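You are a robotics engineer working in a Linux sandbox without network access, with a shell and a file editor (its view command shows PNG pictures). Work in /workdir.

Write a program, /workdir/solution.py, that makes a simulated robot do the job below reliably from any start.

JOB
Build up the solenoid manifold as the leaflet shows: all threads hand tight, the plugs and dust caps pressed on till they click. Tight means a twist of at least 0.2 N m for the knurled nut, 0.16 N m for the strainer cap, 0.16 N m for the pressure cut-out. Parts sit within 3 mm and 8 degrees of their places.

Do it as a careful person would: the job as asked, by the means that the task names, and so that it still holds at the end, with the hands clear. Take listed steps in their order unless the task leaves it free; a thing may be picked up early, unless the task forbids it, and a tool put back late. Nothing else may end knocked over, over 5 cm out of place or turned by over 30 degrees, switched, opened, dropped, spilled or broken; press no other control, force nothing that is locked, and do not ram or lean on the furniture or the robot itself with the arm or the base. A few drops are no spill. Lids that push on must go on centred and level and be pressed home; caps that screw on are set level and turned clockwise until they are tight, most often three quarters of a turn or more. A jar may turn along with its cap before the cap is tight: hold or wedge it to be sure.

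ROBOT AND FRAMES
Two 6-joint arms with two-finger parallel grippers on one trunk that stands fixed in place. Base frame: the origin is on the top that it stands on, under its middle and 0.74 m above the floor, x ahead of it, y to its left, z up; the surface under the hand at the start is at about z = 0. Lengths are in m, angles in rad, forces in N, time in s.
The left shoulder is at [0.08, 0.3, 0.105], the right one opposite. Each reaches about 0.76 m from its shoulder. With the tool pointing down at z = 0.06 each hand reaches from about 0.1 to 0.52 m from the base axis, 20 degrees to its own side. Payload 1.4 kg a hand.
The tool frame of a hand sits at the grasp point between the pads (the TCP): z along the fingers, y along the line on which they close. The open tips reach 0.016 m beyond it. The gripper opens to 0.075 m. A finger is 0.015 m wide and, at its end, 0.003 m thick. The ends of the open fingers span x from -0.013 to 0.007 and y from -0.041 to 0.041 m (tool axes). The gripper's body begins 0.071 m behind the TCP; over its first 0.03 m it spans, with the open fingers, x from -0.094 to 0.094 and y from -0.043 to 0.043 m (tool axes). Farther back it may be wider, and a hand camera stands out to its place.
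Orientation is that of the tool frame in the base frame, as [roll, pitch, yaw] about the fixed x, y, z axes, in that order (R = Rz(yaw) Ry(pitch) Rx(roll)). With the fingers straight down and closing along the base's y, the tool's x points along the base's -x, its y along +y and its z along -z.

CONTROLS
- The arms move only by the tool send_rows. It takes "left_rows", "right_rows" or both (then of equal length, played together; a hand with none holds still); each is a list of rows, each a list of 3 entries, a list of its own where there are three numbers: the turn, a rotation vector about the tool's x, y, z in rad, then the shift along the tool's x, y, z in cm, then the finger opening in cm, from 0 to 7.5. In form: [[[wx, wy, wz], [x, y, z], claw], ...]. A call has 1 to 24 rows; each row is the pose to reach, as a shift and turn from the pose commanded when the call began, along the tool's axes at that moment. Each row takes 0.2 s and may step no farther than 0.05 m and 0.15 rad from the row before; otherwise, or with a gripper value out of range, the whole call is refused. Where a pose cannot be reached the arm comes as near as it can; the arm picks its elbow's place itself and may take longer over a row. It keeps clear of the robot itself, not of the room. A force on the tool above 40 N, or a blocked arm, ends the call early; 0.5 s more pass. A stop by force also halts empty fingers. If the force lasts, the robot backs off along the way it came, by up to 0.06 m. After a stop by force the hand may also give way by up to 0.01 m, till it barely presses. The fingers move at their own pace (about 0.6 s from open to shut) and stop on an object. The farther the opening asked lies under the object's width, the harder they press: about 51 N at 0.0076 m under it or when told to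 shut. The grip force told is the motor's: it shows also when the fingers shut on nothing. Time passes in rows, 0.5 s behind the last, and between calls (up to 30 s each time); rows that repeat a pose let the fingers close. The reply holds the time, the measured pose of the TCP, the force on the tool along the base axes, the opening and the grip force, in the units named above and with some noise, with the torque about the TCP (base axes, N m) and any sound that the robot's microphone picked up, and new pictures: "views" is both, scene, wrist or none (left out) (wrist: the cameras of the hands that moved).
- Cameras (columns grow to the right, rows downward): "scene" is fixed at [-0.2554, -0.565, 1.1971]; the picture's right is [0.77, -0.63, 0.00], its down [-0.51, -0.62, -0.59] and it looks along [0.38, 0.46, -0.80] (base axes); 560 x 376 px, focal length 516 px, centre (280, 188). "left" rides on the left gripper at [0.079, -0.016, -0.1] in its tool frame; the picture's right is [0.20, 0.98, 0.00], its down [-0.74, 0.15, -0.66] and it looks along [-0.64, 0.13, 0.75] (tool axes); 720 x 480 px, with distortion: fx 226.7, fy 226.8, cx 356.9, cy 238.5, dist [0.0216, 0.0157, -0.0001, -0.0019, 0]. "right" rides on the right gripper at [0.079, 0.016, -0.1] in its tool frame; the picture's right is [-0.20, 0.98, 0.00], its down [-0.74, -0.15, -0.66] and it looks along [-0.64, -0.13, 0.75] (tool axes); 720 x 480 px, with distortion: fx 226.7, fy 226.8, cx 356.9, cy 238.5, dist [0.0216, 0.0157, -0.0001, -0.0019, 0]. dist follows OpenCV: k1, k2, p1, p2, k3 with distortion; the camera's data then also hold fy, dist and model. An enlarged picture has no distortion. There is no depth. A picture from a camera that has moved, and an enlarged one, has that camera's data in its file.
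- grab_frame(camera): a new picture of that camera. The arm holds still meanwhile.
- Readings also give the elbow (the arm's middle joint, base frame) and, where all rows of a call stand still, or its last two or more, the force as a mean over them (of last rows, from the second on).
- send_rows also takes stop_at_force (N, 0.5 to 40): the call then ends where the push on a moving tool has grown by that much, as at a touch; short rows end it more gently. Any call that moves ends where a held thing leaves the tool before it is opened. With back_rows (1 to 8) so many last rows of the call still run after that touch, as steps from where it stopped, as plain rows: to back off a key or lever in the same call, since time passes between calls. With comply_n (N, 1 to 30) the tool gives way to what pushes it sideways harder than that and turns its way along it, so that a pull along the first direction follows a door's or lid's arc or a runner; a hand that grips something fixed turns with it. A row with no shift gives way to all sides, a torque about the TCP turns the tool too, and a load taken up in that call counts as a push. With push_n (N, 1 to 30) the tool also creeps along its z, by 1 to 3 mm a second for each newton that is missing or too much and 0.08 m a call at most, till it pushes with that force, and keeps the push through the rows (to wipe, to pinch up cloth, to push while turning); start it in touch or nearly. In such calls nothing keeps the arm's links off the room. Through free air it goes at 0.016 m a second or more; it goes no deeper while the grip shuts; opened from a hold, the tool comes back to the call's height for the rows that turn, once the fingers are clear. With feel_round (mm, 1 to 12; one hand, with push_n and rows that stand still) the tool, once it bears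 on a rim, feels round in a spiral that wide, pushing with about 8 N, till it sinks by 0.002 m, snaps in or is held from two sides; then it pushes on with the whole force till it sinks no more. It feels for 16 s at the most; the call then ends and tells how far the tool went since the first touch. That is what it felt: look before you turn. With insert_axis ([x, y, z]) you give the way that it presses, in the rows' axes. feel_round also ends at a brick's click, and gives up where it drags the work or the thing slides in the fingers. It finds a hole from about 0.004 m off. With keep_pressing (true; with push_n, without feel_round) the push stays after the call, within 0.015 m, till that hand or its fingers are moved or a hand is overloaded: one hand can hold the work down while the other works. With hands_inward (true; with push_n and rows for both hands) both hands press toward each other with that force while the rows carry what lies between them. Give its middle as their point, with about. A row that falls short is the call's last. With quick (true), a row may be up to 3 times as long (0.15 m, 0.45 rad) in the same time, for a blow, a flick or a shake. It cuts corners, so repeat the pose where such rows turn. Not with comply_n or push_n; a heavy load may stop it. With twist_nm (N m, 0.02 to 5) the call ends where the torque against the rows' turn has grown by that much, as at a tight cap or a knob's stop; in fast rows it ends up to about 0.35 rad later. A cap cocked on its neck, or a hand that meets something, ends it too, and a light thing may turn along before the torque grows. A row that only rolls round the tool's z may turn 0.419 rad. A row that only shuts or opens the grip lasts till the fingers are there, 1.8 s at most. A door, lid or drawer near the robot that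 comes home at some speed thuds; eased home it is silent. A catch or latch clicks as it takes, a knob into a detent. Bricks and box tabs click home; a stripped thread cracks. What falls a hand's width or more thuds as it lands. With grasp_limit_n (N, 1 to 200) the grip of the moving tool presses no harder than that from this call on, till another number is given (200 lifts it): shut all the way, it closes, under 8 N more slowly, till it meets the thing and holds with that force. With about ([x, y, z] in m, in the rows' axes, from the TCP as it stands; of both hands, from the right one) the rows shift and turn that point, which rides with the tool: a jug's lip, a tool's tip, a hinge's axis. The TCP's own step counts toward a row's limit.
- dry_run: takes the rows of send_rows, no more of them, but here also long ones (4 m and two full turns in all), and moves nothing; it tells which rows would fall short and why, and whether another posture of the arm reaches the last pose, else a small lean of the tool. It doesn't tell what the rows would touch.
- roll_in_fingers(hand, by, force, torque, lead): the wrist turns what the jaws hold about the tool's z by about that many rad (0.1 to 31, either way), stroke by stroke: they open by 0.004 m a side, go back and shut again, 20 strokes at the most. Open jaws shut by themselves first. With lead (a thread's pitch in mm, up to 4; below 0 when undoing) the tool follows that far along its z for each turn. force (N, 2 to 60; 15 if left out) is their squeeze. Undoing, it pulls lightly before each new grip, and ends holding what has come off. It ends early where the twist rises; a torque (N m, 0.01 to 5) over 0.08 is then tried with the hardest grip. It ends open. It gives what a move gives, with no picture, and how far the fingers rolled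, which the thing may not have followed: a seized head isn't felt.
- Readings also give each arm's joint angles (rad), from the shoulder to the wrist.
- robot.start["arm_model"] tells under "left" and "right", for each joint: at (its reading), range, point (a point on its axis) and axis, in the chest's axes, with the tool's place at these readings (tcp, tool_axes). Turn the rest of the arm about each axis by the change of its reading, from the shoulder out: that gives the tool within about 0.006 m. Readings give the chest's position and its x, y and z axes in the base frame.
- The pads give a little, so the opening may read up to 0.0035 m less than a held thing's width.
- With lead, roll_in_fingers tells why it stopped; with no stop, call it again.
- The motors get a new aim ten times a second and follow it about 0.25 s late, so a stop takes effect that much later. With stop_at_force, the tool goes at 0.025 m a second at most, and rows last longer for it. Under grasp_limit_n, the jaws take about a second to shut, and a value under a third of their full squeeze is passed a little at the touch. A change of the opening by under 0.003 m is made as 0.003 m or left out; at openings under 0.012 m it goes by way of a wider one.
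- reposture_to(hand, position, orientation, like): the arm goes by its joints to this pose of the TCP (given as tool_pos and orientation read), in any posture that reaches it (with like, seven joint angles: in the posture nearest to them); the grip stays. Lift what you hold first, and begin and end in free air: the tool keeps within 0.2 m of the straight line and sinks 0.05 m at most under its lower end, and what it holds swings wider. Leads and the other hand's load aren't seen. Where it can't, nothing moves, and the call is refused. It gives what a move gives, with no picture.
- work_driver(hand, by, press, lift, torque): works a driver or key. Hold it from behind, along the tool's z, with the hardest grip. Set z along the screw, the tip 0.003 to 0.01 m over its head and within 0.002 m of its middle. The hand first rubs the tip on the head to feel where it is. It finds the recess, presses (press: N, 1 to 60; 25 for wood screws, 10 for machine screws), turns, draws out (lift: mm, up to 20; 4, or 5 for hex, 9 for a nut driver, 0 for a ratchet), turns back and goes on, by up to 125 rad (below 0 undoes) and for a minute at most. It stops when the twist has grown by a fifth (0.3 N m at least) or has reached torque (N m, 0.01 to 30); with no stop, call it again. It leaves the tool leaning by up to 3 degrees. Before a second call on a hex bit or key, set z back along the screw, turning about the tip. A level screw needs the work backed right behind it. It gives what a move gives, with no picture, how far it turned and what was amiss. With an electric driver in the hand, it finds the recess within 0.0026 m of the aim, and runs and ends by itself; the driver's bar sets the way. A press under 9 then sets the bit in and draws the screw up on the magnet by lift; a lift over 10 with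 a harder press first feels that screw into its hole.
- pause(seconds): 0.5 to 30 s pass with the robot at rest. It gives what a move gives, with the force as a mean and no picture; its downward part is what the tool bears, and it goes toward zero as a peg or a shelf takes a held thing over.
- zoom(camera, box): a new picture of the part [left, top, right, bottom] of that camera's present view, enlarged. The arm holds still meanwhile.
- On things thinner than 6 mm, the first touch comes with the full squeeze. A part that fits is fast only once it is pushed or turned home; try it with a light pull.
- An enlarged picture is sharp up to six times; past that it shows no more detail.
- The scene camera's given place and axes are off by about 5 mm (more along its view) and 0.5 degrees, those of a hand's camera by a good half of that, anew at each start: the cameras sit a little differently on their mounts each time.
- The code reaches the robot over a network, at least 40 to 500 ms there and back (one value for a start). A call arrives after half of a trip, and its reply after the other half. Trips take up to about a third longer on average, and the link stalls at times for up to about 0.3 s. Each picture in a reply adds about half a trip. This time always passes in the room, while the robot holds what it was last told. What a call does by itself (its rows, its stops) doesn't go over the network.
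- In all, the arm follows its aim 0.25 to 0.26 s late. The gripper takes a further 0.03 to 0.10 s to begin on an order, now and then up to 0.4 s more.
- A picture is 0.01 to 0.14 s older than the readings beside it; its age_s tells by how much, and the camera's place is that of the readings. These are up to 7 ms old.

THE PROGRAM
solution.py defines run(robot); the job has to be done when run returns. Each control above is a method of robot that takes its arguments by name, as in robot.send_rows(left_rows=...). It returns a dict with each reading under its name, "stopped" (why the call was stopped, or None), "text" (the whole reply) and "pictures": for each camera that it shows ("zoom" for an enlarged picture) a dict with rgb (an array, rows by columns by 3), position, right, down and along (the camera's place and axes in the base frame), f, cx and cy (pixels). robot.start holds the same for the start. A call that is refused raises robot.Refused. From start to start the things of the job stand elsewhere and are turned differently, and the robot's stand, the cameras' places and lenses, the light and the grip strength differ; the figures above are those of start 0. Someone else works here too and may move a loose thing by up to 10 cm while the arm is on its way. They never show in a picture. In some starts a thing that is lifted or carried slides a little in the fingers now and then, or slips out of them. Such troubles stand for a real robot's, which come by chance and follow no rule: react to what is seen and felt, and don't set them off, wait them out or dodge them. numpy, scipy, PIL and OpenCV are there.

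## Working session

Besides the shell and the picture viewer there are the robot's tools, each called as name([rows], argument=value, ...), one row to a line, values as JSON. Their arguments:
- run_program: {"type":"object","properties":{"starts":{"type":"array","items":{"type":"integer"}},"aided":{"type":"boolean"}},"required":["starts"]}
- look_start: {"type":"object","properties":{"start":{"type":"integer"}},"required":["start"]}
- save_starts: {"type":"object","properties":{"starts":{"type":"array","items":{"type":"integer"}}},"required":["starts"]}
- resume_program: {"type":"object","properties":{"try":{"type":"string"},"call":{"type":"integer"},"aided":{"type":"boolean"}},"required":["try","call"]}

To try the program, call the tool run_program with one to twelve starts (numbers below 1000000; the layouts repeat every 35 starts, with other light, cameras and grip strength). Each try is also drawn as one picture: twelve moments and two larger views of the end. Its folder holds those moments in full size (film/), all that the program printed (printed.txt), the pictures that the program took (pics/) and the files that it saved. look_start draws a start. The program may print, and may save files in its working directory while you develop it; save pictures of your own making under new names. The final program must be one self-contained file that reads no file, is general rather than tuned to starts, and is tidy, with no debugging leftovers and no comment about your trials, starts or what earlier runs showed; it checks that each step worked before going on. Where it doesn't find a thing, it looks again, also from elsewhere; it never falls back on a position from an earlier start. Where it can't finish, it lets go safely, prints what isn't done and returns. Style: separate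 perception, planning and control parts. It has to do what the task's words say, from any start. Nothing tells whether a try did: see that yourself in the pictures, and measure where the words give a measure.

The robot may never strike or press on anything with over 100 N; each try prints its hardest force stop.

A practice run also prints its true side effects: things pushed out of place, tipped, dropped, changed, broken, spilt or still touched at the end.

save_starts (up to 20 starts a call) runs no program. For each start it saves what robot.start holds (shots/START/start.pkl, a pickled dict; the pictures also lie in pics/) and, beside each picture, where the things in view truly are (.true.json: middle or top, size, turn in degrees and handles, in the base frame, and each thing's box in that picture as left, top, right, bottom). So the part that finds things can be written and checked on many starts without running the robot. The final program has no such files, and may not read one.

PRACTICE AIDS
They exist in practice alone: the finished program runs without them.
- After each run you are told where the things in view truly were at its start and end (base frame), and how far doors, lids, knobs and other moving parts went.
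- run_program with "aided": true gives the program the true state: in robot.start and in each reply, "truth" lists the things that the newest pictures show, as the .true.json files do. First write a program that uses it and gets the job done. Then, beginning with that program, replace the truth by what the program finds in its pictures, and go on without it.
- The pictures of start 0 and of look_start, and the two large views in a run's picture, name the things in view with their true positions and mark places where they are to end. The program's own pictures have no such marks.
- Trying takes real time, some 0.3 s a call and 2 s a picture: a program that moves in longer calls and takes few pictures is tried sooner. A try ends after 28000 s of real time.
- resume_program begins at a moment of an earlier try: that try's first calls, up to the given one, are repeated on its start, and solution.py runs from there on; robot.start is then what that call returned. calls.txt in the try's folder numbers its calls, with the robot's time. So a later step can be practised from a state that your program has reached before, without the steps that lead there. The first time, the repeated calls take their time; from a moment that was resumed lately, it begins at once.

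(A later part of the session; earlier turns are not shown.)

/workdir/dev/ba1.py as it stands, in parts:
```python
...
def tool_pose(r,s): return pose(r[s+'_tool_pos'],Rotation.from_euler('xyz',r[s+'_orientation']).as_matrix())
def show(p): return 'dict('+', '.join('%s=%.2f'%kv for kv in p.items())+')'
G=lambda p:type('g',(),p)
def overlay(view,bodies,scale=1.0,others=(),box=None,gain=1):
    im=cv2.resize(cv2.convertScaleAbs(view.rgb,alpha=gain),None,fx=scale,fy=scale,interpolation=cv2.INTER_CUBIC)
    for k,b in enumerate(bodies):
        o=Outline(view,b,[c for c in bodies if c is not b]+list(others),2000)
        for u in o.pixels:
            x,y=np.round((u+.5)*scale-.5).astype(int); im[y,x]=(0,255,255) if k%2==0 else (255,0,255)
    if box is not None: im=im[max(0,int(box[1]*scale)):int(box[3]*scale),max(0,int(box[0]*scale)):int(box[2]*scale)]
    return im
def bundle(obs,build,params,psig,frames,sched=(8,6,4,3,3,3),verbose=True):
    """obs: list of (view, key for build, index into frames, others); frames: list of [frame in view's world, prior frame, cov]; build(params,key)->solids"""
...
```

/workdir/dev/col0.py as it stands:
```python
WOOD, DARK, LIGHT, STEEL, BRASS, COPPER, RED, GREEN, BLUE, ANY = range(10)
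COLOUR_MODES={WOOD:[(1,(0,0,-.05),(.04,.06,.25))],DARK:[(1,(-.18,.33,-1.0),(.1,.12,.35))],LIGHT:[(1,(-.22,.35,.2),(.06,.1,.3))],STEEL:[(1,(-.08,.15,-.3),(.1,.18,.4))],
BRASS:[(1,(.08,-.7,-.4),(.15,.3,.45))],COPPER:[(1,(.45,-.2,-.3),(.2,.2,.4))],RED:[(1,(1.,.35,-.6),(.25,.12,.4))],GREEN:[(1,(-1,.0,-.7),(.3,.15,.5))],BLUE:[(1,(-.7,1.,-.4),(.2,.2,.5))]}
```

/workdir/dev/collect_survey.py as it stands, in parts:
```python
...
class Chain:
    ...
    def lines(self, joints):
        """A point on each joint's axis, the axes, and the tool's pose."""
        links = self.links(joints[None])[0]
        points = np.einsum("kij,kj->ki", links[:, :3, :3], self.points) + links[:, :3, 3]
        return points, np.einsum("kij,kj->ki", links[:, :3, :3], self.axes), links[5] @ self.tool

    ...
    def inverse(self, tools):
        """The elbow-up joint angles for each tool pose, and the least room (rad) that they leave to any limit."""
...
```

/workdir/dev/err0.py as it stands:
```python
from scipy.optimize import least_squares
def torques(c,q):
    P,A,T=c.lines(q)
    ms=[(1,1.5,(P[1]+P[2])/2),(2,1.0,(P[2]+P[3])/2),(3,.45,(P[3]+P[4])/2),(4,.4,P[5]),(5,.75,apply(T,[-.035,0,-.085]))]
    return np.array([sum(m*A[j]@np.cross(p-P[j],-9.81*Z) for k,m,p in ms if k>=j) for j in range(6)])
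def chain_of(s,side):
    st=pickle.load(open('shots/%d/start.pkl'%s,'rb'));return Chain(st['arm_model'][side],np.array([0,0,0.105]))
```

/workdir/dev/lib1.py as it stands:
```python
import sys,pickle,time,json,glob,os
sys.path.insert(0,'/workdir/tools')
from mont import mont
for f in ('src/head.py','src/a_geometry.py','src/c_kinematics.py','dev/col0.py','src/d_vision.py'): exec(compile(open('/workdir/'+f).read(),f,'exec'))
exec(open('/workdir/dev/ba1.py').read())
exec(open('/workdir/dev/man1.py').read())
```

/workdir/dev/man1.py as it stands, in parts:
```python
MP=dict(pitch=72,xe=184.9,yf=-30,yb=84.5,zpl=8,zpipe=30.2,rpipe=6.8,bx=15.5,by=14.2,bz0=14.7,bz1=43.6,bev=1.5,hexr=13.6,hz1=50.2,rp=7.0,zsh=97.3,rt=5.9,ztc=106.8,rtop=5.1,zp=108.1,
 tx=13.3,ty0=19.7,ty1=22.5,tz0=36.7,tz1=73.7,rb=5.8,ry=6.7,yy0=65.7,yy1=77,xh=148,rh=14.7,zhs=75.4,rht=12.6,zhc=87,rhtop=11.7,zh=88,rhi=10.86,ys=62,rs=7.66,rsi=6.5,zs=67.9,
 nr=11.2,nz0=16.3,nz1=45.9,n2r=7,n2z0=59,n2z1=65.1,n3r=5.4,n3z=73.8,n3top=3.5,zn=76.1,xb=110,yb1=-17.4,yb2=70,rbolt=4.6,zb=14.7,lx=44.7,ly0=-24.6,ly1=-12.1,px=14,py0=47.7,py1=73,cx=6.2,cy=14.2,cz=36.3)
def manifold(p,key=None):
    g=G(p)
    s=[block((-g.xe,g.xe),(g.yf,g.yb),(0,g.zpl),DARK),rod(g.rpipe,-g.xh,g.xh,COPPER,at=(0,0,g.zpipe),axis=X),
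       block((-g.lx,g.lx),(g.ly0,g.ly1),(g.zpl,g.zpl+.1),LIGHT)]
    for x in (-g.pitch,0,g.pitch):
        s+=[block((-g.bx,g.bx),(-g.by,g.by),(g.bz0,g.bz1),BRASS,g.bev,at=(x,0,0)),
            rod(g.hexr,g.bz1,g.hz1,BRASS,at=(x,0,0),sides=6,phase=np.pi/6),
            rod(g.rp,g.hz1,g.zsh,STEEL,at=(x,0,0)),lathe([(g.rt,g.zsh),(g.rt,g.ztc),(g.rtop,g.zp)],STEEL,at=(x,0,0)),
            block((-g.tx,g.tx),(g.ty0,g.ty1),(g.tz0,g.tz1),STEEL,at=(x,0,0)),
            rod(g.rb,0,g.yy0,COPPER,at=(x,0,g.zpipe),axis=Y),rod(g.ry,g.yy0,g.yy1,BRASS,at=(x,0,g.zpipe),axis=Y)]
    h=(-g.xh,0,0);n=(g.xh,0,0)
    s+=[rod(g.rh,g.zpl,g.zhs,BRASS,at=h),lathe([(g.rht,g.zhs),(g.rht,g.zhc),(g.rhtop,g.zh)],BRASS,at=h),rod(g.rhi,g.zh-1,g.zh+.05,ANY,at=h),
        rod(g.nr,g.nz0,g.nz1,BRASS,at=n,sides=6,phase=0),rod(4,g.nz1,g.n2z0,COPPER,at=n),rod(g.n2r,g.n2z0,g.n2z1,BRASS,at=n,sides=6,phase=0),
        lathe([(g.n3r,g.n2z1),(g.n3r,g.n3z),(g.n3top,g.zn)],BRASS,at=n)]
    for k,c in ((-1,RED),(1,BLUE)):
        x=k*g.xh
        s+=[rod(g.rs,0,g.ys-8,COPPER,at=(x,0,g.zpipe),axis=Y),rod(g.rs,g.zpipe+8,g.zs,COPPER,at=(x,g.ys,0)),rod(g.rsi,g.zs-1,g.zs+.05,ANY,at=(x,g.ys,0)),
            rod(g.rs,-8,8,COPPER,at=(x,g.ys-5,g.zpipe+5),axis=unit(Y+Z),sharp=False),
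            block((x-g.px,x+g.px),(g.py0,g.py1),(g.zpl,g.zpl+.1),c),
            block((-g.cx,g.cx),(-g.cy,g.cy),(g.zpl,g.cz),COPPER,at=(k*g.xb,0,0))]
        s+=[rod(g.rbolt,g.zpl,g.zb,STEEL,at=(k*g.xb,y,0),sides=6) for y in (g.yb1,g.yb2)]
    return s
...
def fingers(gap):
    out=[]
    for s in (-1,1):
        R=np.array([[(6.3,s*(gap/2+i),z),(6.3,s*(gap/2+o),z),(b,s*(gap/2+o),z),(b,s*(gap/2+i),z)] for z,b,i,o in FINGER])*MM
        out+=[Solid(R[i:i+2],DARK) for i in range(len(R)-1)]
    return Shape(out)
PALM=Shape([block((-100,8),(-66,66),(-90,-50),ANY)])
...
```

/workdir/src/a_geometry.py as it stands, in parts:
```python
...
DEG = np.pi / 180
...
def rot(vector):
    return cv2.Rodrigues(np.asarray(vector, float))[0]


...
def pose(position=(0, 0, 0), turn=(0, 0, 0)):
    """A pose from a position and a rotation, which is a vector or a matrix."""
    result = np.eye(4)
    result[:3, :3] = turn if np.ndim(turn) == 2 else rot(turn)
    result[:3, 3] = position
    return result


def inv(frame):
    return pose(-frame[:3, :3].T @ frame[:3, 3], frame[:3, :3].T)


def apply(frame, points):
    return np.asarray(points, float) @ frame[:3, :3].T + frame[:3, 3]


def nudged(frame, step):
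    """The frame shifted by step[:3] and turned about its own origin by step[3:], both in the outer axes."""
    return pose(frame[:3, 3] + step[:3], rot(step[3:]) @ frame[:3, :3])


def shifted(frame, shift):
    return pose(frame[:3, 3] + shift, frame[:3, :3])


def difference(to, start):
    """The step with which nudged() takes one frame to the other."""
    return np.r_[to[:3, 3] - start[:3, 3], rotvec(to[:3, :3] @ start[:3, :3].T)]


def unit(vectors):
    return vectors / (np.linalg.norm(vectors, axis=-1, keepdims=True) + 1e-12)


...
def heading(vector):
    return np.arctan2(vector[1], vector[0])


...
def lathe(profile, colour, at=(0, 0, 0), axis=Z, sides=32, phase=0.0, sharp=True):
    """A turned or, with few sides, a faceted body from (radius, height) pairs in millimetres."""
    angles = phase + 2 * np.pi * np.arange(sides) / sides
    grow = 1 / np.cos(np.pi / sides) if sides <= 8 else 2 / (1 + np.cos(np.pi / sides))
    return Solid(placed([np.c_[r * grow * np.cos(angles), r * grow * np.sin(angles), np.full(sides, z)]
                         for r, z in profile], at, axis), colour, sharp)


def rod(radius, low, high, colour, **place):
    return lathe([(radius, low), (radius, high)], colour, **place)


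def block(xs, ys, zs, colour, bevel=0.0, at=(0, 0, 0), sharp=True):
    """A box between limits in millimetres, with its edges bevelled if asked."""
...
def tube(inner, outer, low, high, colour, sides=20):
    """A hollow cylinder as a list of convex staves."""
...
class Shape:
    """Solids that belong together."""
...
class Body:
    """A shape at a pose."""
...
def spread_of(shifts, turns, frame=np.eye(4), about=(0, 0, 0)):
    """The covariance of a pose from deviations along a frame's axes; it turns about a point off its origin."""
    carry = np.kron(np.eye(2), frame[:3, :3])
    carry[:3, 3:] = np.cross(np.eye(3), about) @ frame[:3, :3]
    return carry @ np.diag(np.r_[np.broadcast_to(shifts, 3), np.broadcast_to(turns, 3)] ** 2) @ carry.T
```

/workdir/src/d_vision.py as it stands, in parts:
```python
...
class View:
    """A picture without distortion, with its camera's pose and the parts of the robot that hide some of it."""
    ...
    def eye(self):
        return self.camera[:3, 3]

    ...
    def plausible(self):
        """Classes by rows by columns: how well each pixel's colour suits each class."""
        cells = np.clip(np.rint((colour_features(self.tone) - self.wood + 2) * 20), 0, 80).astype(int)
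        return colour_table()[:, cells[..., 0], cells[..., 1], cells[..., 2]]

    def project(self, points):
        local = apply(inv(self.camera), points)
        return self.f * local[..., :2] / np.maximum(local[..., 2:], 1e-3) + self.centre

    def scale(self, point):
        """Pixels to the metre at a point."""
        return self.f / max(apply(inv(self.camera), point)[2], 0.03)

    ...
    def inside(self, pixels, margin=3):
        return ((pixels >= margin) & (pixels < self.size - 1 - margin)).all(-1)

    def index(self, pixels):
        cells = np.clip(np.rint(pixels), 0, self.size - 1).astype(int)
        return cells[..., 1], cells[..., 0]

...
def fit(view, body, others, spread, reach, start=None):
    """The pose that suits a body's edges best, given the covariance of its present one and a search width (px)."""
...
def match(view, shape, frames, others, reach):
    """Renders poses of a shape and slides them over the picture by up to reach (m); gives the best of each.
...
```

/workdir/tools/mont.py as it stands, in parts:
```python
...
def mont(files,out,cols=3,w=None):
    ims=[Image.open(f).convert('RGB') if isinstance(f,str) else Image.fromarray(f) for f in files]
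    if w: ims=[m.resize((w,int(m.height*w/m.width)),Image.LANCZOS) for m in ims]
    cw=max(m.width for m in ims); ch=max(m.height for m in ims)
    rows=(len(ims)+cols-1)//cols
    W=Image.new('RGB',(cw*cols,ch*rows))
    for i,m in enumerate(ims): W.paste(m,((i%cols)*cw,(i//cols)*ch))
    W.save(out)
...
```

View /tmp/a.png

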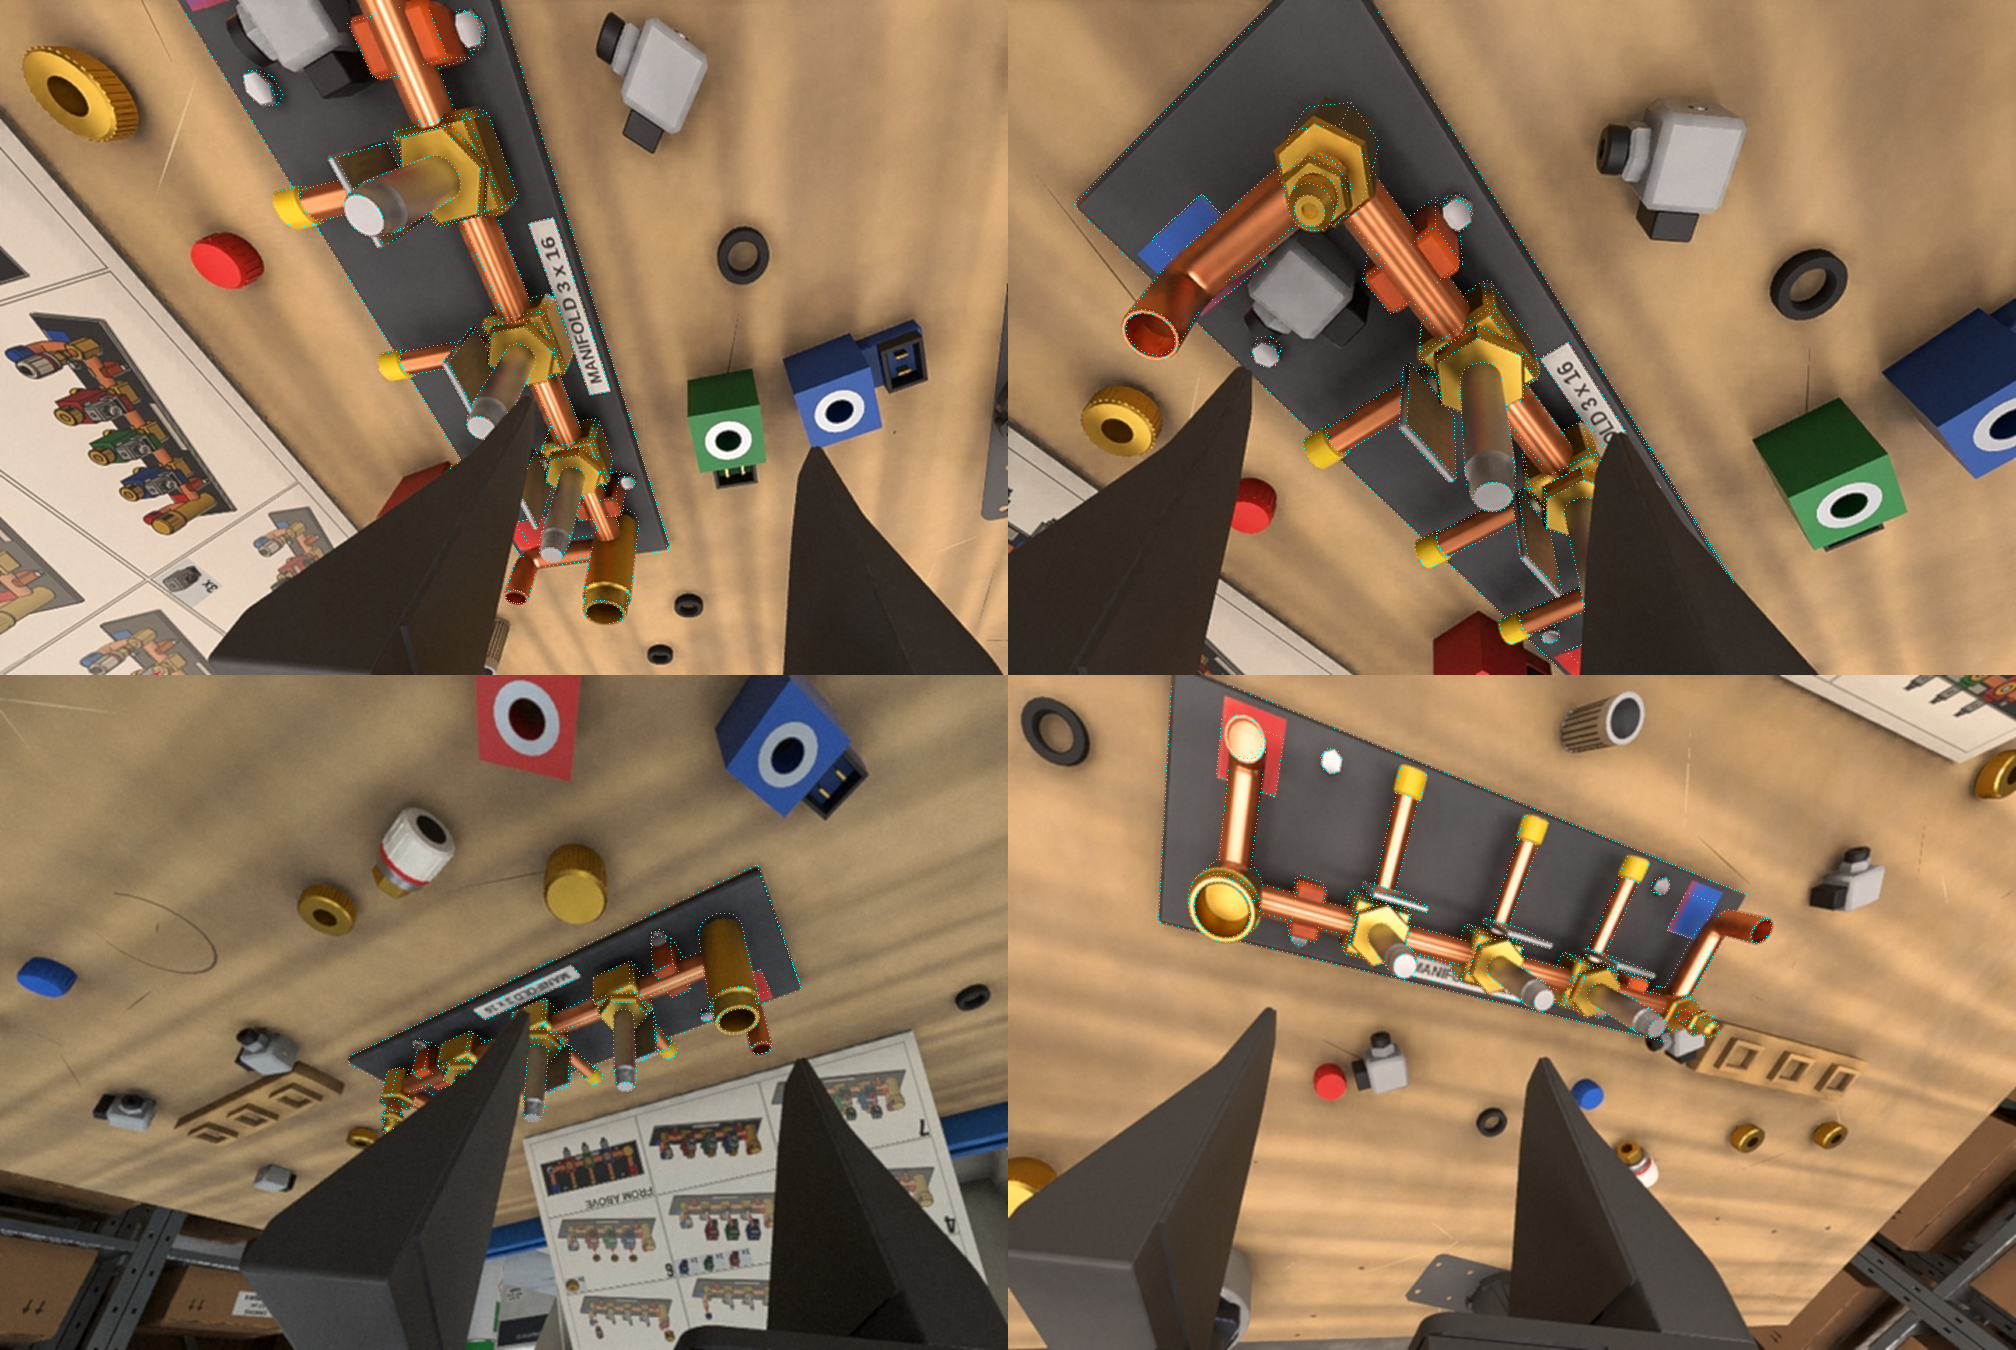

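```bash
cd /workdir && sed -i 's/s=\[block((-g.xe,g.xe),(g.yf,g.yb),(0,g.zpl),DARK)/s=[block((-g.xe,g.xe),(g.yf,g.yb),(0,g.zpl),DARK,g.pbev)/' dev/man1.py && cat > /tmp/t.py <<'E'
exec(open('/workdir/dev/lib1.py').read());exec(open('/workdir/dev/err0.py').read())
from scipy.optimize import least_squares
V=pickle.load(open('dev/views2.pkl','rb'))
obs=[];frames=[]
for o in V:
    v=View(o['pic']);v.robot=[Body(fingers(75),o['T']),Body(PALM,o['T'])];v.plausible=v.plausible.astype(np.float16)
    frames.append([o['frame'],o['frame'],spread_of(.005,.02)]);obs.append((v,0,len(frames)-1,[]))
P=pickle.load(open('dev/MP.pkl','rb'));P.update(pbev=1.5,py1=77,py0=47.5,xe=185,yf=-30,yb=85,zhc=85,rt=6,zsh=96,ztc=103);sig={k:1.5 for k in P};sig['pitch']=sig['zpl']=.01
sd=bundle(obs,manifold,P,sig,frames,(4,3,3,3,3))
print(show(P));print({k:float(v) for k,v in sd.items() if v>.15})
for o,f in zip(V,frames): o['frame']=f[0]
pickle.dump(V,open('dev/views2.pkl','wb'));pickle.dump(P,open('dev/MP.pkl','wb'))
E
time python /tmp/t.py
cat > /tmp/t3.py <<'E'
exec(open('/workdir/dev/lib1.py').read());exec(open('/workdir/dev/err0.py').read())
V=pickle.load(open('dev/views2.pkl','rb'));MF=pickle.load(open('dev/manifolds.pkl','rb'))
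CH={sd:chain_of(0,sd) for sd in('left','right')}
names=['off']*6+['comp']*6+['bt']*3+['br']*3+['mt']*3+['mr']*3+['len']*2+['gear']*6
base=np.r_[[.04]*6,0.0001,.002,.002,.01,.01,.01,[.002]*3,[.005]*3,[.001]*3,[.003]*3,.002,.002,[.01]*6];n=len(base)
def model(o,x):
    p=x[3+n*(o['side']=='right'):][:n];c=CH[o['side']]
    q=o['qq']+p[:6]+p[6:12]*o['tau']+p[26:32]*(o['qq']-[0,.4,1.3,1.3,1.57,0]);P,A,T=c.lines(q)
    T=shifted(T,p[24]*unit(P[2]-P[1])+p[25]*unit(P[3]-P[2]))
    B=pose([*c.base,0]);return B@pose(p[12:15],p[15:18])@inv(B)@T@pose(p[18:21],p[21:24])
res_all={}
for use in (['off'],['off','comp'],['off','comp','bt'],['off','comp','br'],['off','comp','mt','mr'],['off','comp','len'],['off','comp','gear'],list(set(names))):
    R=[];XS={}
    for s in (0,2,7,9):
        W=[o for o in V if o['s']==s]
        sig=np.r_[.02,.02,.05,np.tile(base,2)];mask=np.r_[[True]*3,np.tile([k in use for k in names],2)]
        man=lambda x:nudged(pose([*MF[s][:2,3],0],Z*heading(MF[s][:,0])),np.r_[x[:2],0,0,0,x[2]])
        def full(y): x=np.zeros(len(sig));x[mask]=y*sig[mask];return x
        def res(y): x=full(y);return np.concatenate([difference(man(x)@inv(o['frame'])@o['T'],model(o,x))/np.repeat([.0005,.002],3) for o in W]+[y])
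        r=least_squares(res,np.zeros(mask.sum()),loss='soft_l1',max_nfev=12);R.append(r.fun[:6*len(W)].reshape(-1,6)*np.repeat([.5,.002/DEG],3));XS[s]=(full(r.x),man(full(r.x)))
    R=np.concatenate(R);print(use,np.sqrt((R**2).mean(0)),np.median(np.abs(R),0))
for s,(x,m) in XS.items():
    print(s,m[:2,3],heading(m[:,0])/DEG)
    for k in (0,1): print('   ',(x[3+n*k:][:n]/base).round(1))
pickle.dump(XS,open('dev/err.pkl','wb'))
E
time python /tmp/t3.py
```

```text
reach 4 n 148509 inl 0.645 med 0.44
reach 3 n 148670 inl 0.654 med 0.41
reach 3 n 150586 inl 0.662 med 0.42
reach 3 n 153028 inl 0.663 med 0.41
reach 3 n 154457 inl 0.666 med 0.41
dict(pitch=72.01, xe=183.98, yf=-29.07, yb=84.11, zpl=7.97, zpipe=28.60, rpipe=6.97, bx=17.02, by=15.95, bz0=15.49, bz1=39.95, bev=3.02, hexr=13.74, hz1=48.10, rp=7.02, zsh=94.26, rt=5.81, ztc=102.98, rtop=5.19, zp=105.40, tx=13.25, ty0=19.78, ty1=22.70, tz0=35.36, tz1=71.21, rb=5.75, ry=6.69, yy0=65.75, yy1=77.22, xh=147.99, rh=14.55, zhs=72.74, rht=12.77, zhc=85.55, rhtop=11.70, zh=85.68, rhi=10.71, ys=61.87, rs=7.41, rsi=7.10, zs=65.10, nr=11.16, nz0=17.32, nz1=43.97, n2r=7.09, n2z0=56.72, n2z1=62.69, n3r=5.38, n3z=71.28, n3top=3.61, zn=73.69, xb=109.99, yb1=-17.07, yb2=70.36, rbolt=4.69, zb=12.99, lx=45.31, ly0=-24.90, ly1=-12.30, px=14.16, py0=47.08, py1=77.05, cx=7.42, cy=14.18, cz=34.48, pbev=0.05)
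{'ztc': 0.32, 'rhtop': 1.5, 'nz0': 0.23, 'n2z0': 0.2, 'py1': 0.38}
['off'] [1.3581 1.0518 0.9856 0.3633 0.3376 0.2343] [0.7431 0.4478 0.6339 0.2059 0.168  0.1304]
['off', 'comp'] [1.1422 1.025  0.929  0.3552 0.3244 0.2211] [0.4177 0.4712 0.5468 0.1999 0.1725 0.1305]
['off', 'comp', 'bt'] [1.1306 1.0192 0.9238 0.3519 0.323  0.2213] [0.4236 0.4361 0.4778 0.2042 0.1672 0.1327]
['off', 'comp', 'br'] [1.0988 0.9614 0.7029 0.2218 0.2977 0.1854] [0.3829 0.373  0.3878 0.0908 0.1401 0.1168]
['off', 'comp', 'mt', 'mr'] [1.0981 1.     0.8988 0.3087 0.2824 0.2179] [0.3963 0.4111 0.502  0.1902 0.0985 0.1411]
['off', 'comp', 'len'] [1.1103 1.0353 0.9276 0.3514 0.3237 0.2232] [0.3926 0.5129 0.4936 0.2059 0.1653 0.1283]
['off', 'comp', 'gear'] [1.0876 0.9953 0.9246 0.3447 0.3159 0.1986] [0.3787 0.4813 0.5144 0.2028 0.1482 0.096 ]
['bt', 'br', 'mt', 'mr', 'len', 'off', 'comp', 'gear'] [1.0062 0.5605 0.5774 0.1851 0.1909 0.1329] [0.2583 0.279  0.2678 0.083  0.0779 0.0664]
0 [0.3269 0.1673] -95.8722825142136
    [-0.2  0.1  0.5 -0.3  0.   1.5  0.   0.5 -0.   0.8  0.1 -0.1  0.1  0.  -0.6 -0.3 -5.1  0.   0.   0.3 -1.3 -1.2 -1.2 -0.1  0.   0.4 -0.2  0.3  0.3  0.3  0.1 -0.2]
    [ 0.3  0.2 -0.3  0.4  0.9 -0.3  0.  -0.2 -0.1  0.8  0.3  0.1 -0.1 -0.  -0.5 -1.1 -0.6  0.  -0.4  1.1 -0.1 -0.4 -1.5 -0.1 -0.8 -0.2 -0.5 -0.1 -0.3  0.1 -0.4 -0.4]
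2 [0.3475 0.2198] -94.66709816420318
    [ 0.1 -0.1  0.6  1.1  0.  -0.1 -0.   0.2  0.2  0.9  0.6 -0.   0.  -0.  -0.3 -0.4 -1.8 -0.  -0.7 -0.6 -0.4  0.5 -1.9  0.1  0.4 -0.1 -0.7  0.2  0.3  0.2 -0.2  0. ]
    [0. 0. 0. 0. 0. 0. 0. 0. 0. 0. 0. 0. 0. 0. 0. 0. 0. 0. 0. 0. 0. 0. 0. 0. 0. 0. 0. 0. 0. 0. 0. 0.]
7 [ 0.3179 -0.1457] -83.86008873007945
    [ 0.7  0.2  0.1 -0.  -0.1  0.8 -0.   0.1 -0.  -0.   0.  -0.  -0.1 -0.1 -0.   0.1 -0.2 -0.1  0.  -0.  -0.   0.  -0.  -0.1 -0.  -0.   0.1  0.  -0.   0.  -0.1 -0.3]
    [-0.3 -0.1  0.7  1.   0.7 -1.4 -0.  -0.2  0.3  0.8 -0.2 -0.   0.2  0.2 -0.1 -0.5 -0.7 -0.  -0.1 -0.1 -0.1 -0.1 -0.1 -0.1  0.2 -0.1 -0.3 -0.1  0.4 -0.2  0.4  0. ]
9 [ 0.3351 -0.0677] -76.332901229037
    [ 0.7  0.3  0.4 -0.2  0.   1.1  0.   0.1  0.4  0.7  0.6  0.1 -0.1  0.2 -0.4 -0.2 -5.7 -0.1 -0.2 -0.2 -0.7 -0.1 -0.9 -0.   0.1  0.5 -0.9 -0.  -0.1  0.1 -0.2 -0.1]
    [-0.3  0.1  0.7  0.8  0.6  0.6  0.   0.4 -0.   1.3  0.8  0.   0.1 -0.1 -0.8  0.8 -4.7 -0.   0.1 -0.6  0.4 -0.4 -0.3  0.1  0.6 -0.2 -0.3  0.  -0.2  0.4 -0.5 -0. ]
real	1m30.260s
user	1m56.970s
sys	0m11.929s

real	1m13.073s
user	1m17.291s
sys	0m0.080s
```

```bash
cd /workdir && cat > dev/parts1.py <<'E'
def ring(p,c=None): g=G(p);return tube(g.ri,g.ro,0,g.h,DARK)
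def nut(p,c=None): g=G(p);return [lathe([(g.r,0),(g.r,g.c1),(g.r1,g.h)],BRASS),rod(g.ri,g.h-1,g.h+.05,ANY)]
def scap(p,c=None): g=G(p);return [lathe([(g.r,0),(g.r,g.c1),(g.r1,g.h)],BRASS)]
def dcap(p,c=RED): g=G(p);return [lathe([(g.r,0),(g.r,g.c1),(g.r1,g.h)],c)]
def strainer(p,c=None): g=G(p);return [rod(g.r,0,g.c1,STEEL),rod(g.r1,g.c1,g.h,STEEL),rod(g.r1,g.h,g.h+.02,LIGHT),rod(g.ri,g.h-1,g.h+.05,DARK)]
def cut(p,c=None): g=G(p);return [rod(g.rh,0,g.z1,BRASS,sharp=False),lathe([(g.rs0,g.z1),(g.rs,g.z1b),(g.rs,g.z2)],STEEL),rod(g.rr,g.z2,g.z3,RED),lathe([(g.r,g.z3),(g.r,g.z4),(g.r1,g.z5)],LIGHT),rod(g.ri,g.z5,g.h,DARK)]
def coil(p,c=GREEN):
    g=G(p);s=[block((-g.w,g.w),(-g.d,g.d),(0,g.h),c),rod(g.ro,g.h-1,g.h+.05,LIGHT),rod(g.ri,g.h-1,g.h+.1,ANY),block((-g.lx,g.lx),(-g.d-.05,0),(g.lz0,g.lz1),LIGHT),
     block((-g.sx,g.sx),(-g.sy,-g.d),(g.sz0,g.sz),c)]
    for xs,ys in (((-g.ox,-g.ix),(-g.oy,g.oy)),((g.ix,g.ox),(-g.oy,g.oy)),((-g.ox,g.ox),(g.iy,g.oy)),((-g.ox,g.ox),(-g.oy,-g.iy))): s.append(block(xs,ys,(g.sz,g.oz),DARK,at=(0,-g.yc,0)))
    return s
def plug(p,c=None):
    g=G(p);return [block((-g.bx,g.bx),(-g.by,g.by),(0,g.z1),DARK),block((-g.w,g.w),(-g.d0,g.d1),(g.z1,g.h),LIGHT,g.bev),
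       rod(g.rh,g.d0,g.y1,LIGHT,at=(0,0,g.gz),axis=-Y,sides=6,phase=g.ph/57.3),lathe([(g.rg,g.y1),(g.rg,g.y2b),(g.rg1,g.y2)],DARK,at=(0,0,g.gz),axis=-Y)]
PP=dict(ring=dict(ri=7.3,ro=11.5,h=8),nut=dict(r=13.3,c1=14.5,r1=12,h=16,ri=6),scap=dict(r=17.7,c1=25,r1=15.7,h=27),dcap=dict(r=10.6,c1=15,r1=9.7,h=16),
 strainer=dict(r=9.8,c1=42,r1=10,h=48,ri=8),cut=dict(rh=8.6,z1=10,rs0=11,rs=12,z1b=11,z2=17,rr=12.8,z3=21.5,r=12.8,z4=43,r1=11,z5=45.3,ri=7.5,h=46),
 coil=dict(w=19,d=19,h=40,ro=12.5,ri=7.22,lx=14.1,lz0=25.9,lz1=33.3,sx=13.4,sy=51.9,sz0=0.4,sz=9.9,ox=13.33,oy=10.33,ix=11.25,iy=8.22,oz=20.9,yc=39),
 plug=dict(bx=10,by=7,z1=10,w=12.5,d0=12.5,d1=12.5,h=36,bev=2,rh=7.5,y1=18,gz=22,ph=0,rg=6.5,y2b=24.5,rg1=5.8,y2=25.5))
E
cat > /tmp/t.py <<'E'
exec(open('/workdir/dev/lib1.py').read());exec(open('/workdir/dev/parts1.py').read())
V=pickle.load(open('dev/views2.pkl','rb'));XS=pickle.load(open('dev/err.pkl','rb'));MS=Shape(manifold(pickle.load(open('dev/MP.pkl','rb'))))
for c,col in (((.174,.244,-83),BLUE),((.252,.263,174),GREEN),((.451,.272,-176),RED)):
  S=Shape(coil(PP['coil'],col));T0=pose([c[0],c[1],0],Z*c[2]*DEG)@pose([0,.0165,0]);obs=[];R=[]
  for o in V:
    if o['s']!=0: continue
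    v=View(o['pic']);W=XS[0][1]@inv(o['frame']);v.camera=W@v.camera;v.robot=[Body(fingers(75),W@o['T']),Body(PALM,W@o['T']),Body(MS,XS[0][1])]
    if not v.inside(v.project(T0[:3,3]),30): continue
    f=fit(v,Body(S,T0),[],spread_of(.005,.03),15)
    if f.quality>.6 and f.count>150: obs.append((v,col,0,[]));R.append(difference(f.frame,T0))
  fr=[[T0,T0,spread_of(.01,.05)]];bundle(obs,coil,dict(PP['coil']),{},fr,(12,8,6,4,3,3),False)
  d=difference(fr[0][0],T0);print(c,len(obs),d[:3]*1000,d[3:]/DEG,'single',np.median(R,0)[:3]*1000,np.median(R,0)[3:]/DEG)
E
time python /tmp/t.py
```

```text
(0.174, 0.244, -83) 11 [-3.1672 -0.9077 -1.5989] [0.731  0.265  0.2728] single [-3.2408 -0.4248 -1.8227] [0.6698 0.0321 0.0175]
(0.252, 0.263, 174) 13 [-3.2718 -0.4498 -1.2636] [ 0.3778 -0.219   0.673 ] single [-3.3066 -0.202  -1.797 ] [ 0.6048 -0.281   0.5315]
(0.451, 0.272, -176) 19 [-2.7997  0.9358  0.7997] [ 0.1784 -0.902   0.7285] single [-1.3266  1.8042 -1.2444] [ 0.2386 -0.9971  0.6132]
real	0m7.791s
user	0m7.396s
sys	0m0.456s
```

```bash
cd /workdir && cat > /tmp/t.py <<'E'
exec(open('/workdir/dev/lib1.py').read());exec(open('/workdir/dev/parts1.py').read());exec(open('/workdir/dev/err0.py').read())
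V=pickle.load(open('dev/views2.pkl','rb'));XS=pickle.load(open('dev/err.pkl','rb'))
src=open('/tmp/t3.py').read();exec(src[src.index('CH='):src.index('res_all')])
M={o['side']:o['M'] for o in V if o['s']==0}
L=[l for l in pickle.load(open('runs/007_start0/log.pkl','rb')) if l['name'][:3] in('cut','coi') or l['name'] in('plugb_0','plugb_1')]+pickle.load(open('runs/009_start0/log.pkl','rb'))[1]
names={'ring':'seal ring','nut':'knurled nut','scap':'strainer cap','dcap':'dust cap','strainer':'mesh strainer','cut':'pressure cut-out','plug':'coil plug','coil':'valve coil'}
ims=[];FIT={};LAB=[]
for k in names:
    obs=[];frames=[];P=dict(PP[k]);B=globals()[k];S=Shape(B(P));key=GREEN if k=='coil' else RED
    for l in L:
        if not l['name'].startswith(k) or l['name']=='coil_3': continue
        o=dict(side=l['side'],T=tool_pose(l['read'],l['side']));c=CH[o['side']];o['qq']=c.inverse(o['T'])[0][0];o['tau']=torques(c,o['qq'])
        T=model(o,XS[0][0]);v=View(l['pic']);v.camera=T@M[o['side']];v.robot=[Body(fingers(75),T),Body(PALM,T)]
        t=min([t for t in l['truth'] if t['name']==names[k]],key=lambda t:np.linalg.norm(v.project(t['centre'])-v.size/2))
        R0=[rot(Y*np.pi/2),rot(-Y*np.pi/2)] if t['tilt'] else [np.eye(3)]
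        fr=[pose(t['centre'],rot(Z*a*DEG)@R)@pose(-S.middle) for R in R0 for a in (range(0,360,10) if k in('cut','plug','coil') else [0])]
        m=match(v,S,fr,[],.012)[0];C=spread_of([.004,.004,.0015],[.02,.02,.1 if k in('cut','plug','coil') else .001])
        f=fit(v,Body(S,m.frame),[],C,10);f=fit(v,Body(S,f.frame),[],C,10)
        print(l['name'],round(m.quality,2),round(f.quality,2),(apply(f.frame,S.middle)-t['centre'])*1000,t['yaw'],[round(heading(f.frame[:,i])/DEG) for i in range(3)])
        frames.append([f.frame,f.frame,C]);obs.append((v,key,len(frames)-1,[]))
    sig={q:1.0 for q in P};sig['h']=.05
    if k=='plug': sig.update(w=.1,ph=20,d0=.01,bx=2,by=2,z1=2,gz=2)
    if k=='coil': sig.update(w=.05)
    if k in('ring',): sig.update(ro=.2)
    sd=bundle(obs,B,P,sig,frames,(10,8,6,4,3,3),False);print(k,show(P));FIT[k]=P
    S=Shape(B(P,key))
    for (v,_,i,_) in obs:
        u=v.project(apply(frames[i][0],S.middle));r=S.radius*v.scale(frames[i][0][:3,3])*1.05
        ims.append(cv2.resize(overlay(v,[Body(S,frames[i][0])],200/r,box=[u[0]-r,u[1]-r,u[0]+r,u[1]+r]),(400,400)))
pickle.dump(FIT,open('dev/PP.pkl','wb'));mont(ims[::2]+ims[-4:-3]+ims[-6:-5],'/tmp/a.png',5)
E
time python /tmp/t.py
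```

```text
ring_0 0.83 0.39 [-7.7682  2.0634  2.6676] 117.0 [0, 90, -173]
ring_1 0.83 0.36 [-6.9543 -2.0622  2.6064] 117.0 [0, 90, -127]
ring_2 0.9 0.42 [-2.0276 -4.2334  2.7623] 117.0 [0, 90, -32]
ring dict(ri=8.04, ro=11.66, h=7.95)
nut_0 0.87 0.41 [-0.331   0.3806 -0.9694] -115.0 [0, 90, -176]
nut_1 0.86 0.37 [-0.6658  0.3387 -0.9591] -115.0 [0, 90, -173]
nut_2 0.83 0.36 [-2.1886 -0.2321 -1.0161] -115.0 [0, 90, 118]
nut dict(r=13.05, c1=15.35, r1=12.61, h=15.98, ri=5.57)
scap_0 0.89 0.8 [-7.5731 -0.3481 -2.0393] -152.0 [0, 90, 155]
scap_1 0.93 0.82 [-6.3086 -2.2189 -2.0326] -152.0 [0, 90, -147]
scap_2 0.98 0.79 [-3.2982 -3.     -2.113 ] -152.0 [0, 90, 10]
scap dict(r=17.80, c1=24.77, r1=15.89, h=26.99)
dcap_0 0.84 0.4 [-0.8167  4.0475  1.0578] -158.0 [0, 90, 114]
dcap_1 0.88 0.49 [-2.3867 -0.0373  0.6576] -158.0 [0, 90, -135]
dcap dict(r=10.79, c1=13.84, r1=9.90, h=15.99)
strainer_0 0.81 0.49 [-5.9691 -0.3292  0.6509] 157.0 [0, 90, 70]
strainer_1 0.84 0.57 [-4.124   0.2593 -0.873 ] 157.0 [0, 90, -144]
strainer_2 0.86 0.58 [-4.0419 -0.0793 -0.1144] 157.0 [0, 90, 37]
strainer dict(r=9.91, c1=41.57, r1=10.00, h=47.99, ri=7.70)
cut_0 0.86 0.24 [-0.0124 -3.7965 -0.6232] -18.0 [-11, -101, 169]
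cut_1 0.84 0.27 [ 0.4658 -0.5429 -0.399 ] -18.0 [-10, -104, 166]
cut_2 0.85 0.33 [ 0.187  -0.4085 -1.0375] -18.0 [-16, -107, 163]
cut_3 0.86 0.19 [-1.5983  1.604   0.2981] -18.0 [-23, -110, 160]
cut dict(rh=8.60, z1=10.10, rs0=10.31, rs=12.76, z1b=11.85, z2=18.56, rr=13.52, z3=22.36, r=13.41, z4=43.20, r1=12.48, z5=44.87, ri=7.80, h=45.99)
plugb_0 0.88 0.34 [-1.527   3.2483 -0.5275] 8.0 [-5, 143, -127]
plugb_1 0.85 0.25 [-1.2313  1.6681 -2.0427] 8.0 [89, 143, -127]
plug dict(bx=9.36, by=6.86, z1=9.27, w=12.57, d0=12.50, d1=12.64, h=35.97, bev=2.52, rh=7.42, y1=18.42, gz=22.88, ph=0.10, rg=6.81, y2b=25.08, rg1=5.78, y2=25.97)
coil_0 0.82 0.81 [-3.7657 -0.3536 -1.8925] 174.0 [175, -95, 132]
coil_1 0.85 0.81 [-4.1187 -0.1308 -1.7159] 174.0 [175, -95, 147]
coil_2 0.86 0.79 [-4.4285 -0.163  -1.214 ] 174.0 [175, -95, -170]
coil dict(w=19.00, d=19.04, h=39.99, ro=12.59, ri=7.11, lx=14.27, lz0=25.67, lz1=36.37, sx=13.42, sy=52.07, sz0=0.54, sz=10.81, ox=13.31, oy=10.30, ix=10.68, iy=8.24, oz=20.77, yc=39.01)
real	0m10.340s
user	0m10.472s
sys	0m0.629s
```

View /tmp/a.png

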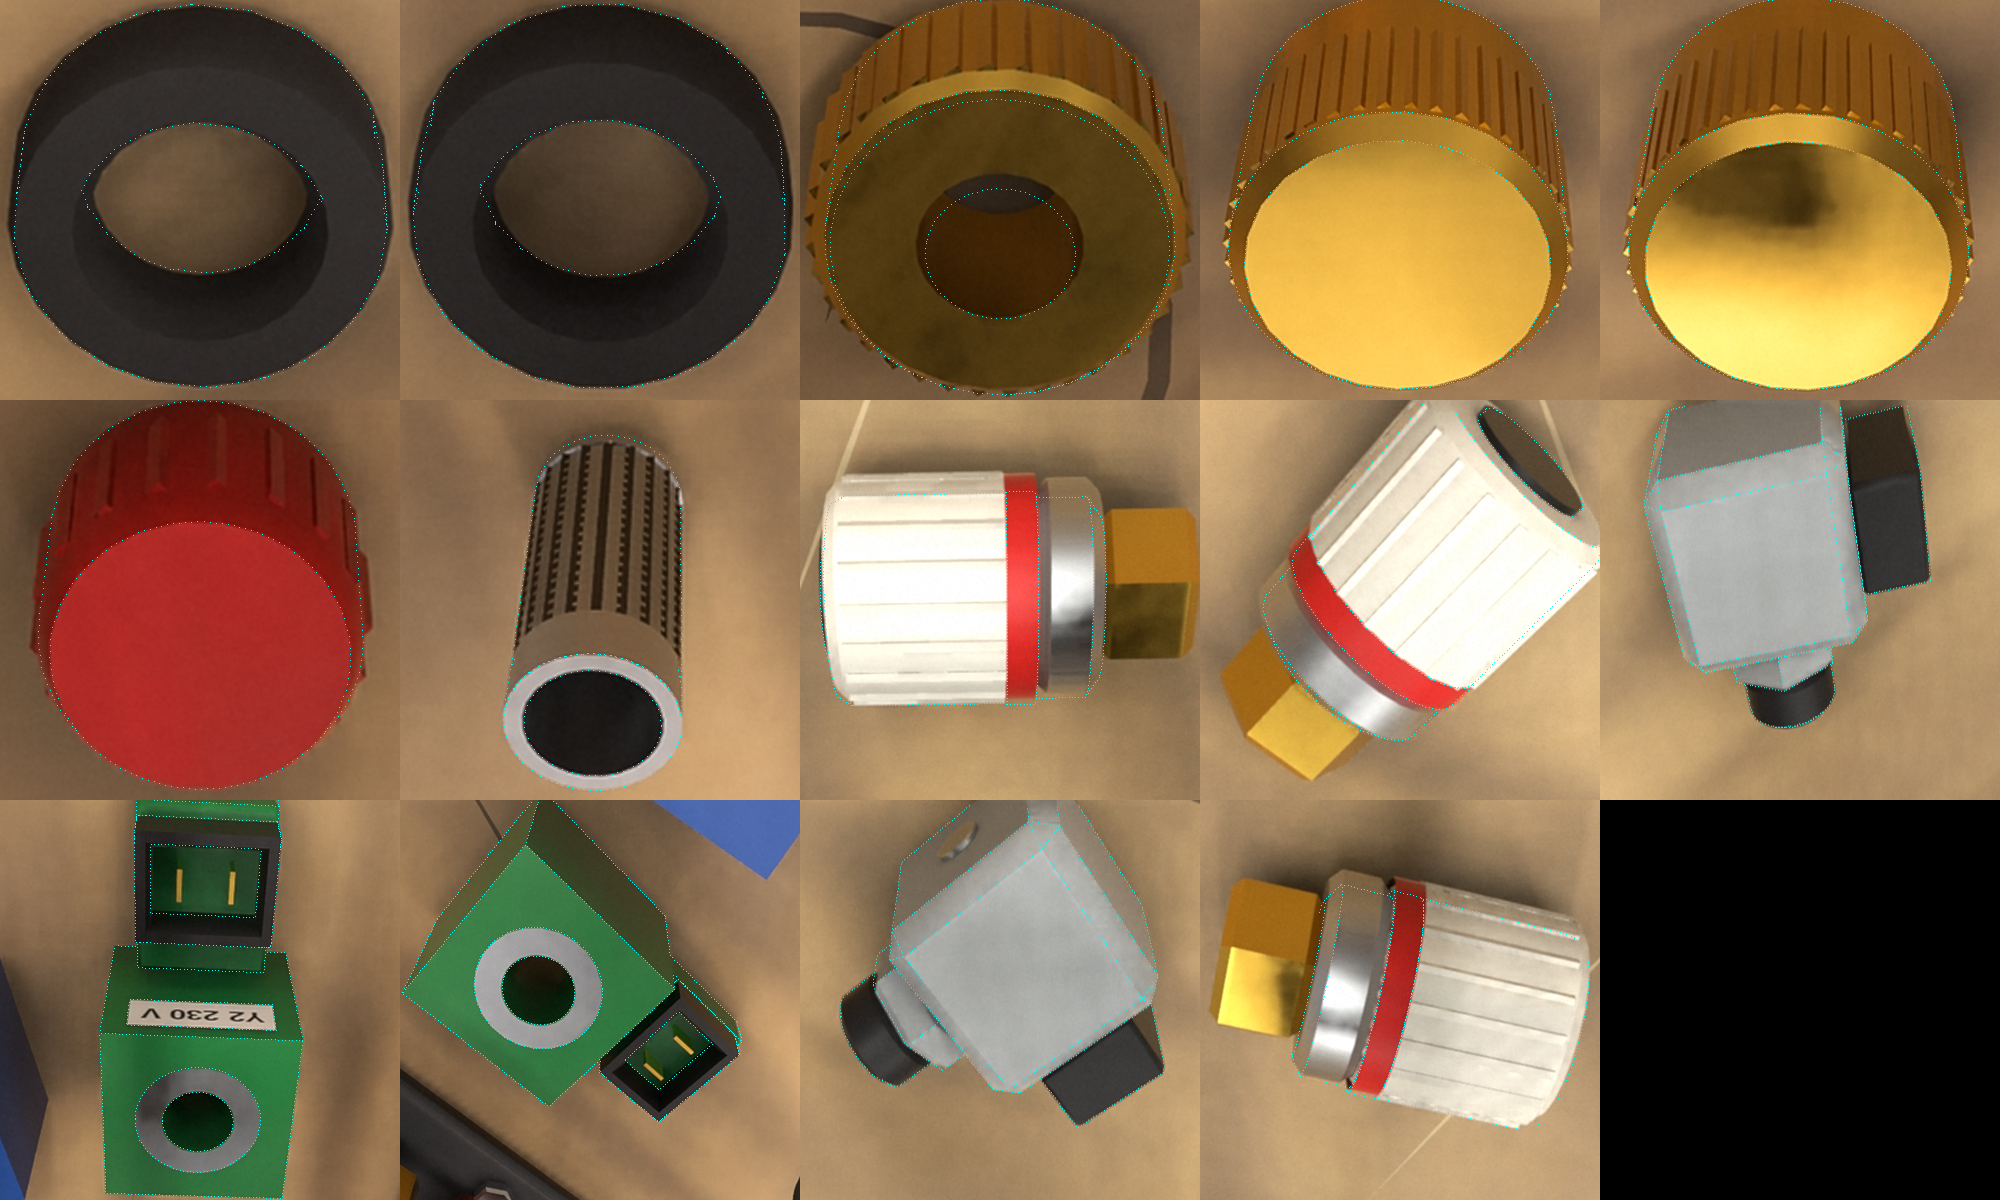

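```bash
cd /workdir && python - <<'E'
s=open('/tmp/t.py').read()
s=s.replace("v=View(l['pic']);","v=View(small(l['pic'],.33 if k in('ring','nut','dcap','cut') else .5));")
s=s.replace("ims=[];FIT","""def small(p,k):
    im=cv2.resize(p['rgb'],None,fx=k,fy=k,interpolation=cv2.INTER_AREA);return dict(p,rgb=im,f=p['f']*k,cx=p['cx']*k,cy=p['cy']*k)
PP['nut'].update(r=13.3,c1=14.6,r1=12,ri=6.2);PP['ring'].update(ri=7.5,ro=11.7);PP['dcap'].update(r=10.8,r1=9.8,c1=14.5);PP['cut'].update(rr=13,r=13,z2=18,z3=22)
ims=[];FIT""")
s=s.replace("if k in('ring',): sig.update(ro=.2)","if k in('ring',): sig.update(ro=.2,h=.5)\n    if k=='nut': sig.update(r=.2)\n    if k=='cut': sig.update(r=.15,rr=.15)")
s=s.replace("(10,8,6,4,3,3)","(6,6,5,4,3,3)")
open('/tmp/t.py','w').write(s)
E
python /tmp/t.py | grep -v "^coil_\|^scap_\|^strainer_"
```

```text
ring_0 0.87 0.88 [-7.4484  2.024   2.0938] 117.0 [0, 90, 145]
ring_1 0.89 0.87 [-6.7523 -1.579   1.7156] 117.0 [0, 90, -144]
ring_2 0.95 0.89 [-2.3228 -3.8298  1.7423] 117.0 [0, 90, -53]
ring dict(ri=7.45, ro=11.96, h=6.81)
nut_0 0.87 0.76 [1.249  3.8715 3.59  ] -115.0 [0, 90, 71]
nut_1 0.86 0.54 [-0.6537  0.2759 -1.3323] -115.0 [0, 90, -96]
nut_2 0.84 0.51 [-2.7503 -0.1067  0.0016] -115.0 [0, 90, 149]
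nut dict(r=13.16, c1=15.96, r1=12.00, h=15.99, ri=6.15)
scap dict(r=17.75, c1=24.65, r1=15.86, h=26.99)
dcap_0 0.84 0.71 [-0.7652  3.5129  0.3997] -158.0 [0, 90, 72]
dcap_1 0.89 0.73 [-2.2083  0.2836  0.3522] -158.0 [0, 90, -110]
dcap dict(r=10.80, c1=13.88, r1=9.92, h=16.00)
strainer dict(r=9.83, c1=41.90, r1=10.02, h=48.00, ri=7.59)
cut_0 0.88 0.63 [-0.3377 -4.1921 -1.9486] -18.0 [-17, -105, 165]
cut_1 0.86 0.54 [ 1.3809 -1.6061 -1.8111] -18.0 [4, -105, 165]
cut_2 0.84 0.51 [ 0.0866 -0.5504 -0.4182] -18.0 [-14, -107, 163]
cut_3 0.85 0.64 [-0.5181  2.7767 -2.1147] -18.0 [-22, -109, 161]
cut dict(rh=8.60, z1=9.85, rs0=10.13, rs=12.90, z1b=11.59, z2=18.26, rr=13.06, z3=22.13, r=13.18, z4=43.40, r1=11.63, z5=44.96, ri=7.50, h=46.00)
plugb_0 0.89 0.47 [-1.6747  3.3869 -0.2879] 8.0 [-29, 143, -127]
plugb_1 0.85 0.34 [-1.006   2.0313 -1.7178] 8.0 [122, 142, -128]
plug dict(bx=9.26, by=6.84, z1=9.28, w=12.50, d0=12.50, d1=12.66, h=35.99, bev=2.47, rh=7.39, y1=18.52, gz=22.91, ph=-0.04, rg=6.71, y2b=25.30, rg1=5.87, y2=25.78)
coil dict(w=19.00, d=18.98, h=40.00, ro=12.65, ri=7.01, lx=14.35, lz0=25.17, lz1=35.92, sx=13.40, sy=52.03, sz0=0.30, sz=10.31, ox=13.24, oy=10.23, ix=10.99, iy=8.08, oz=20.67, yc=39.04)
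```

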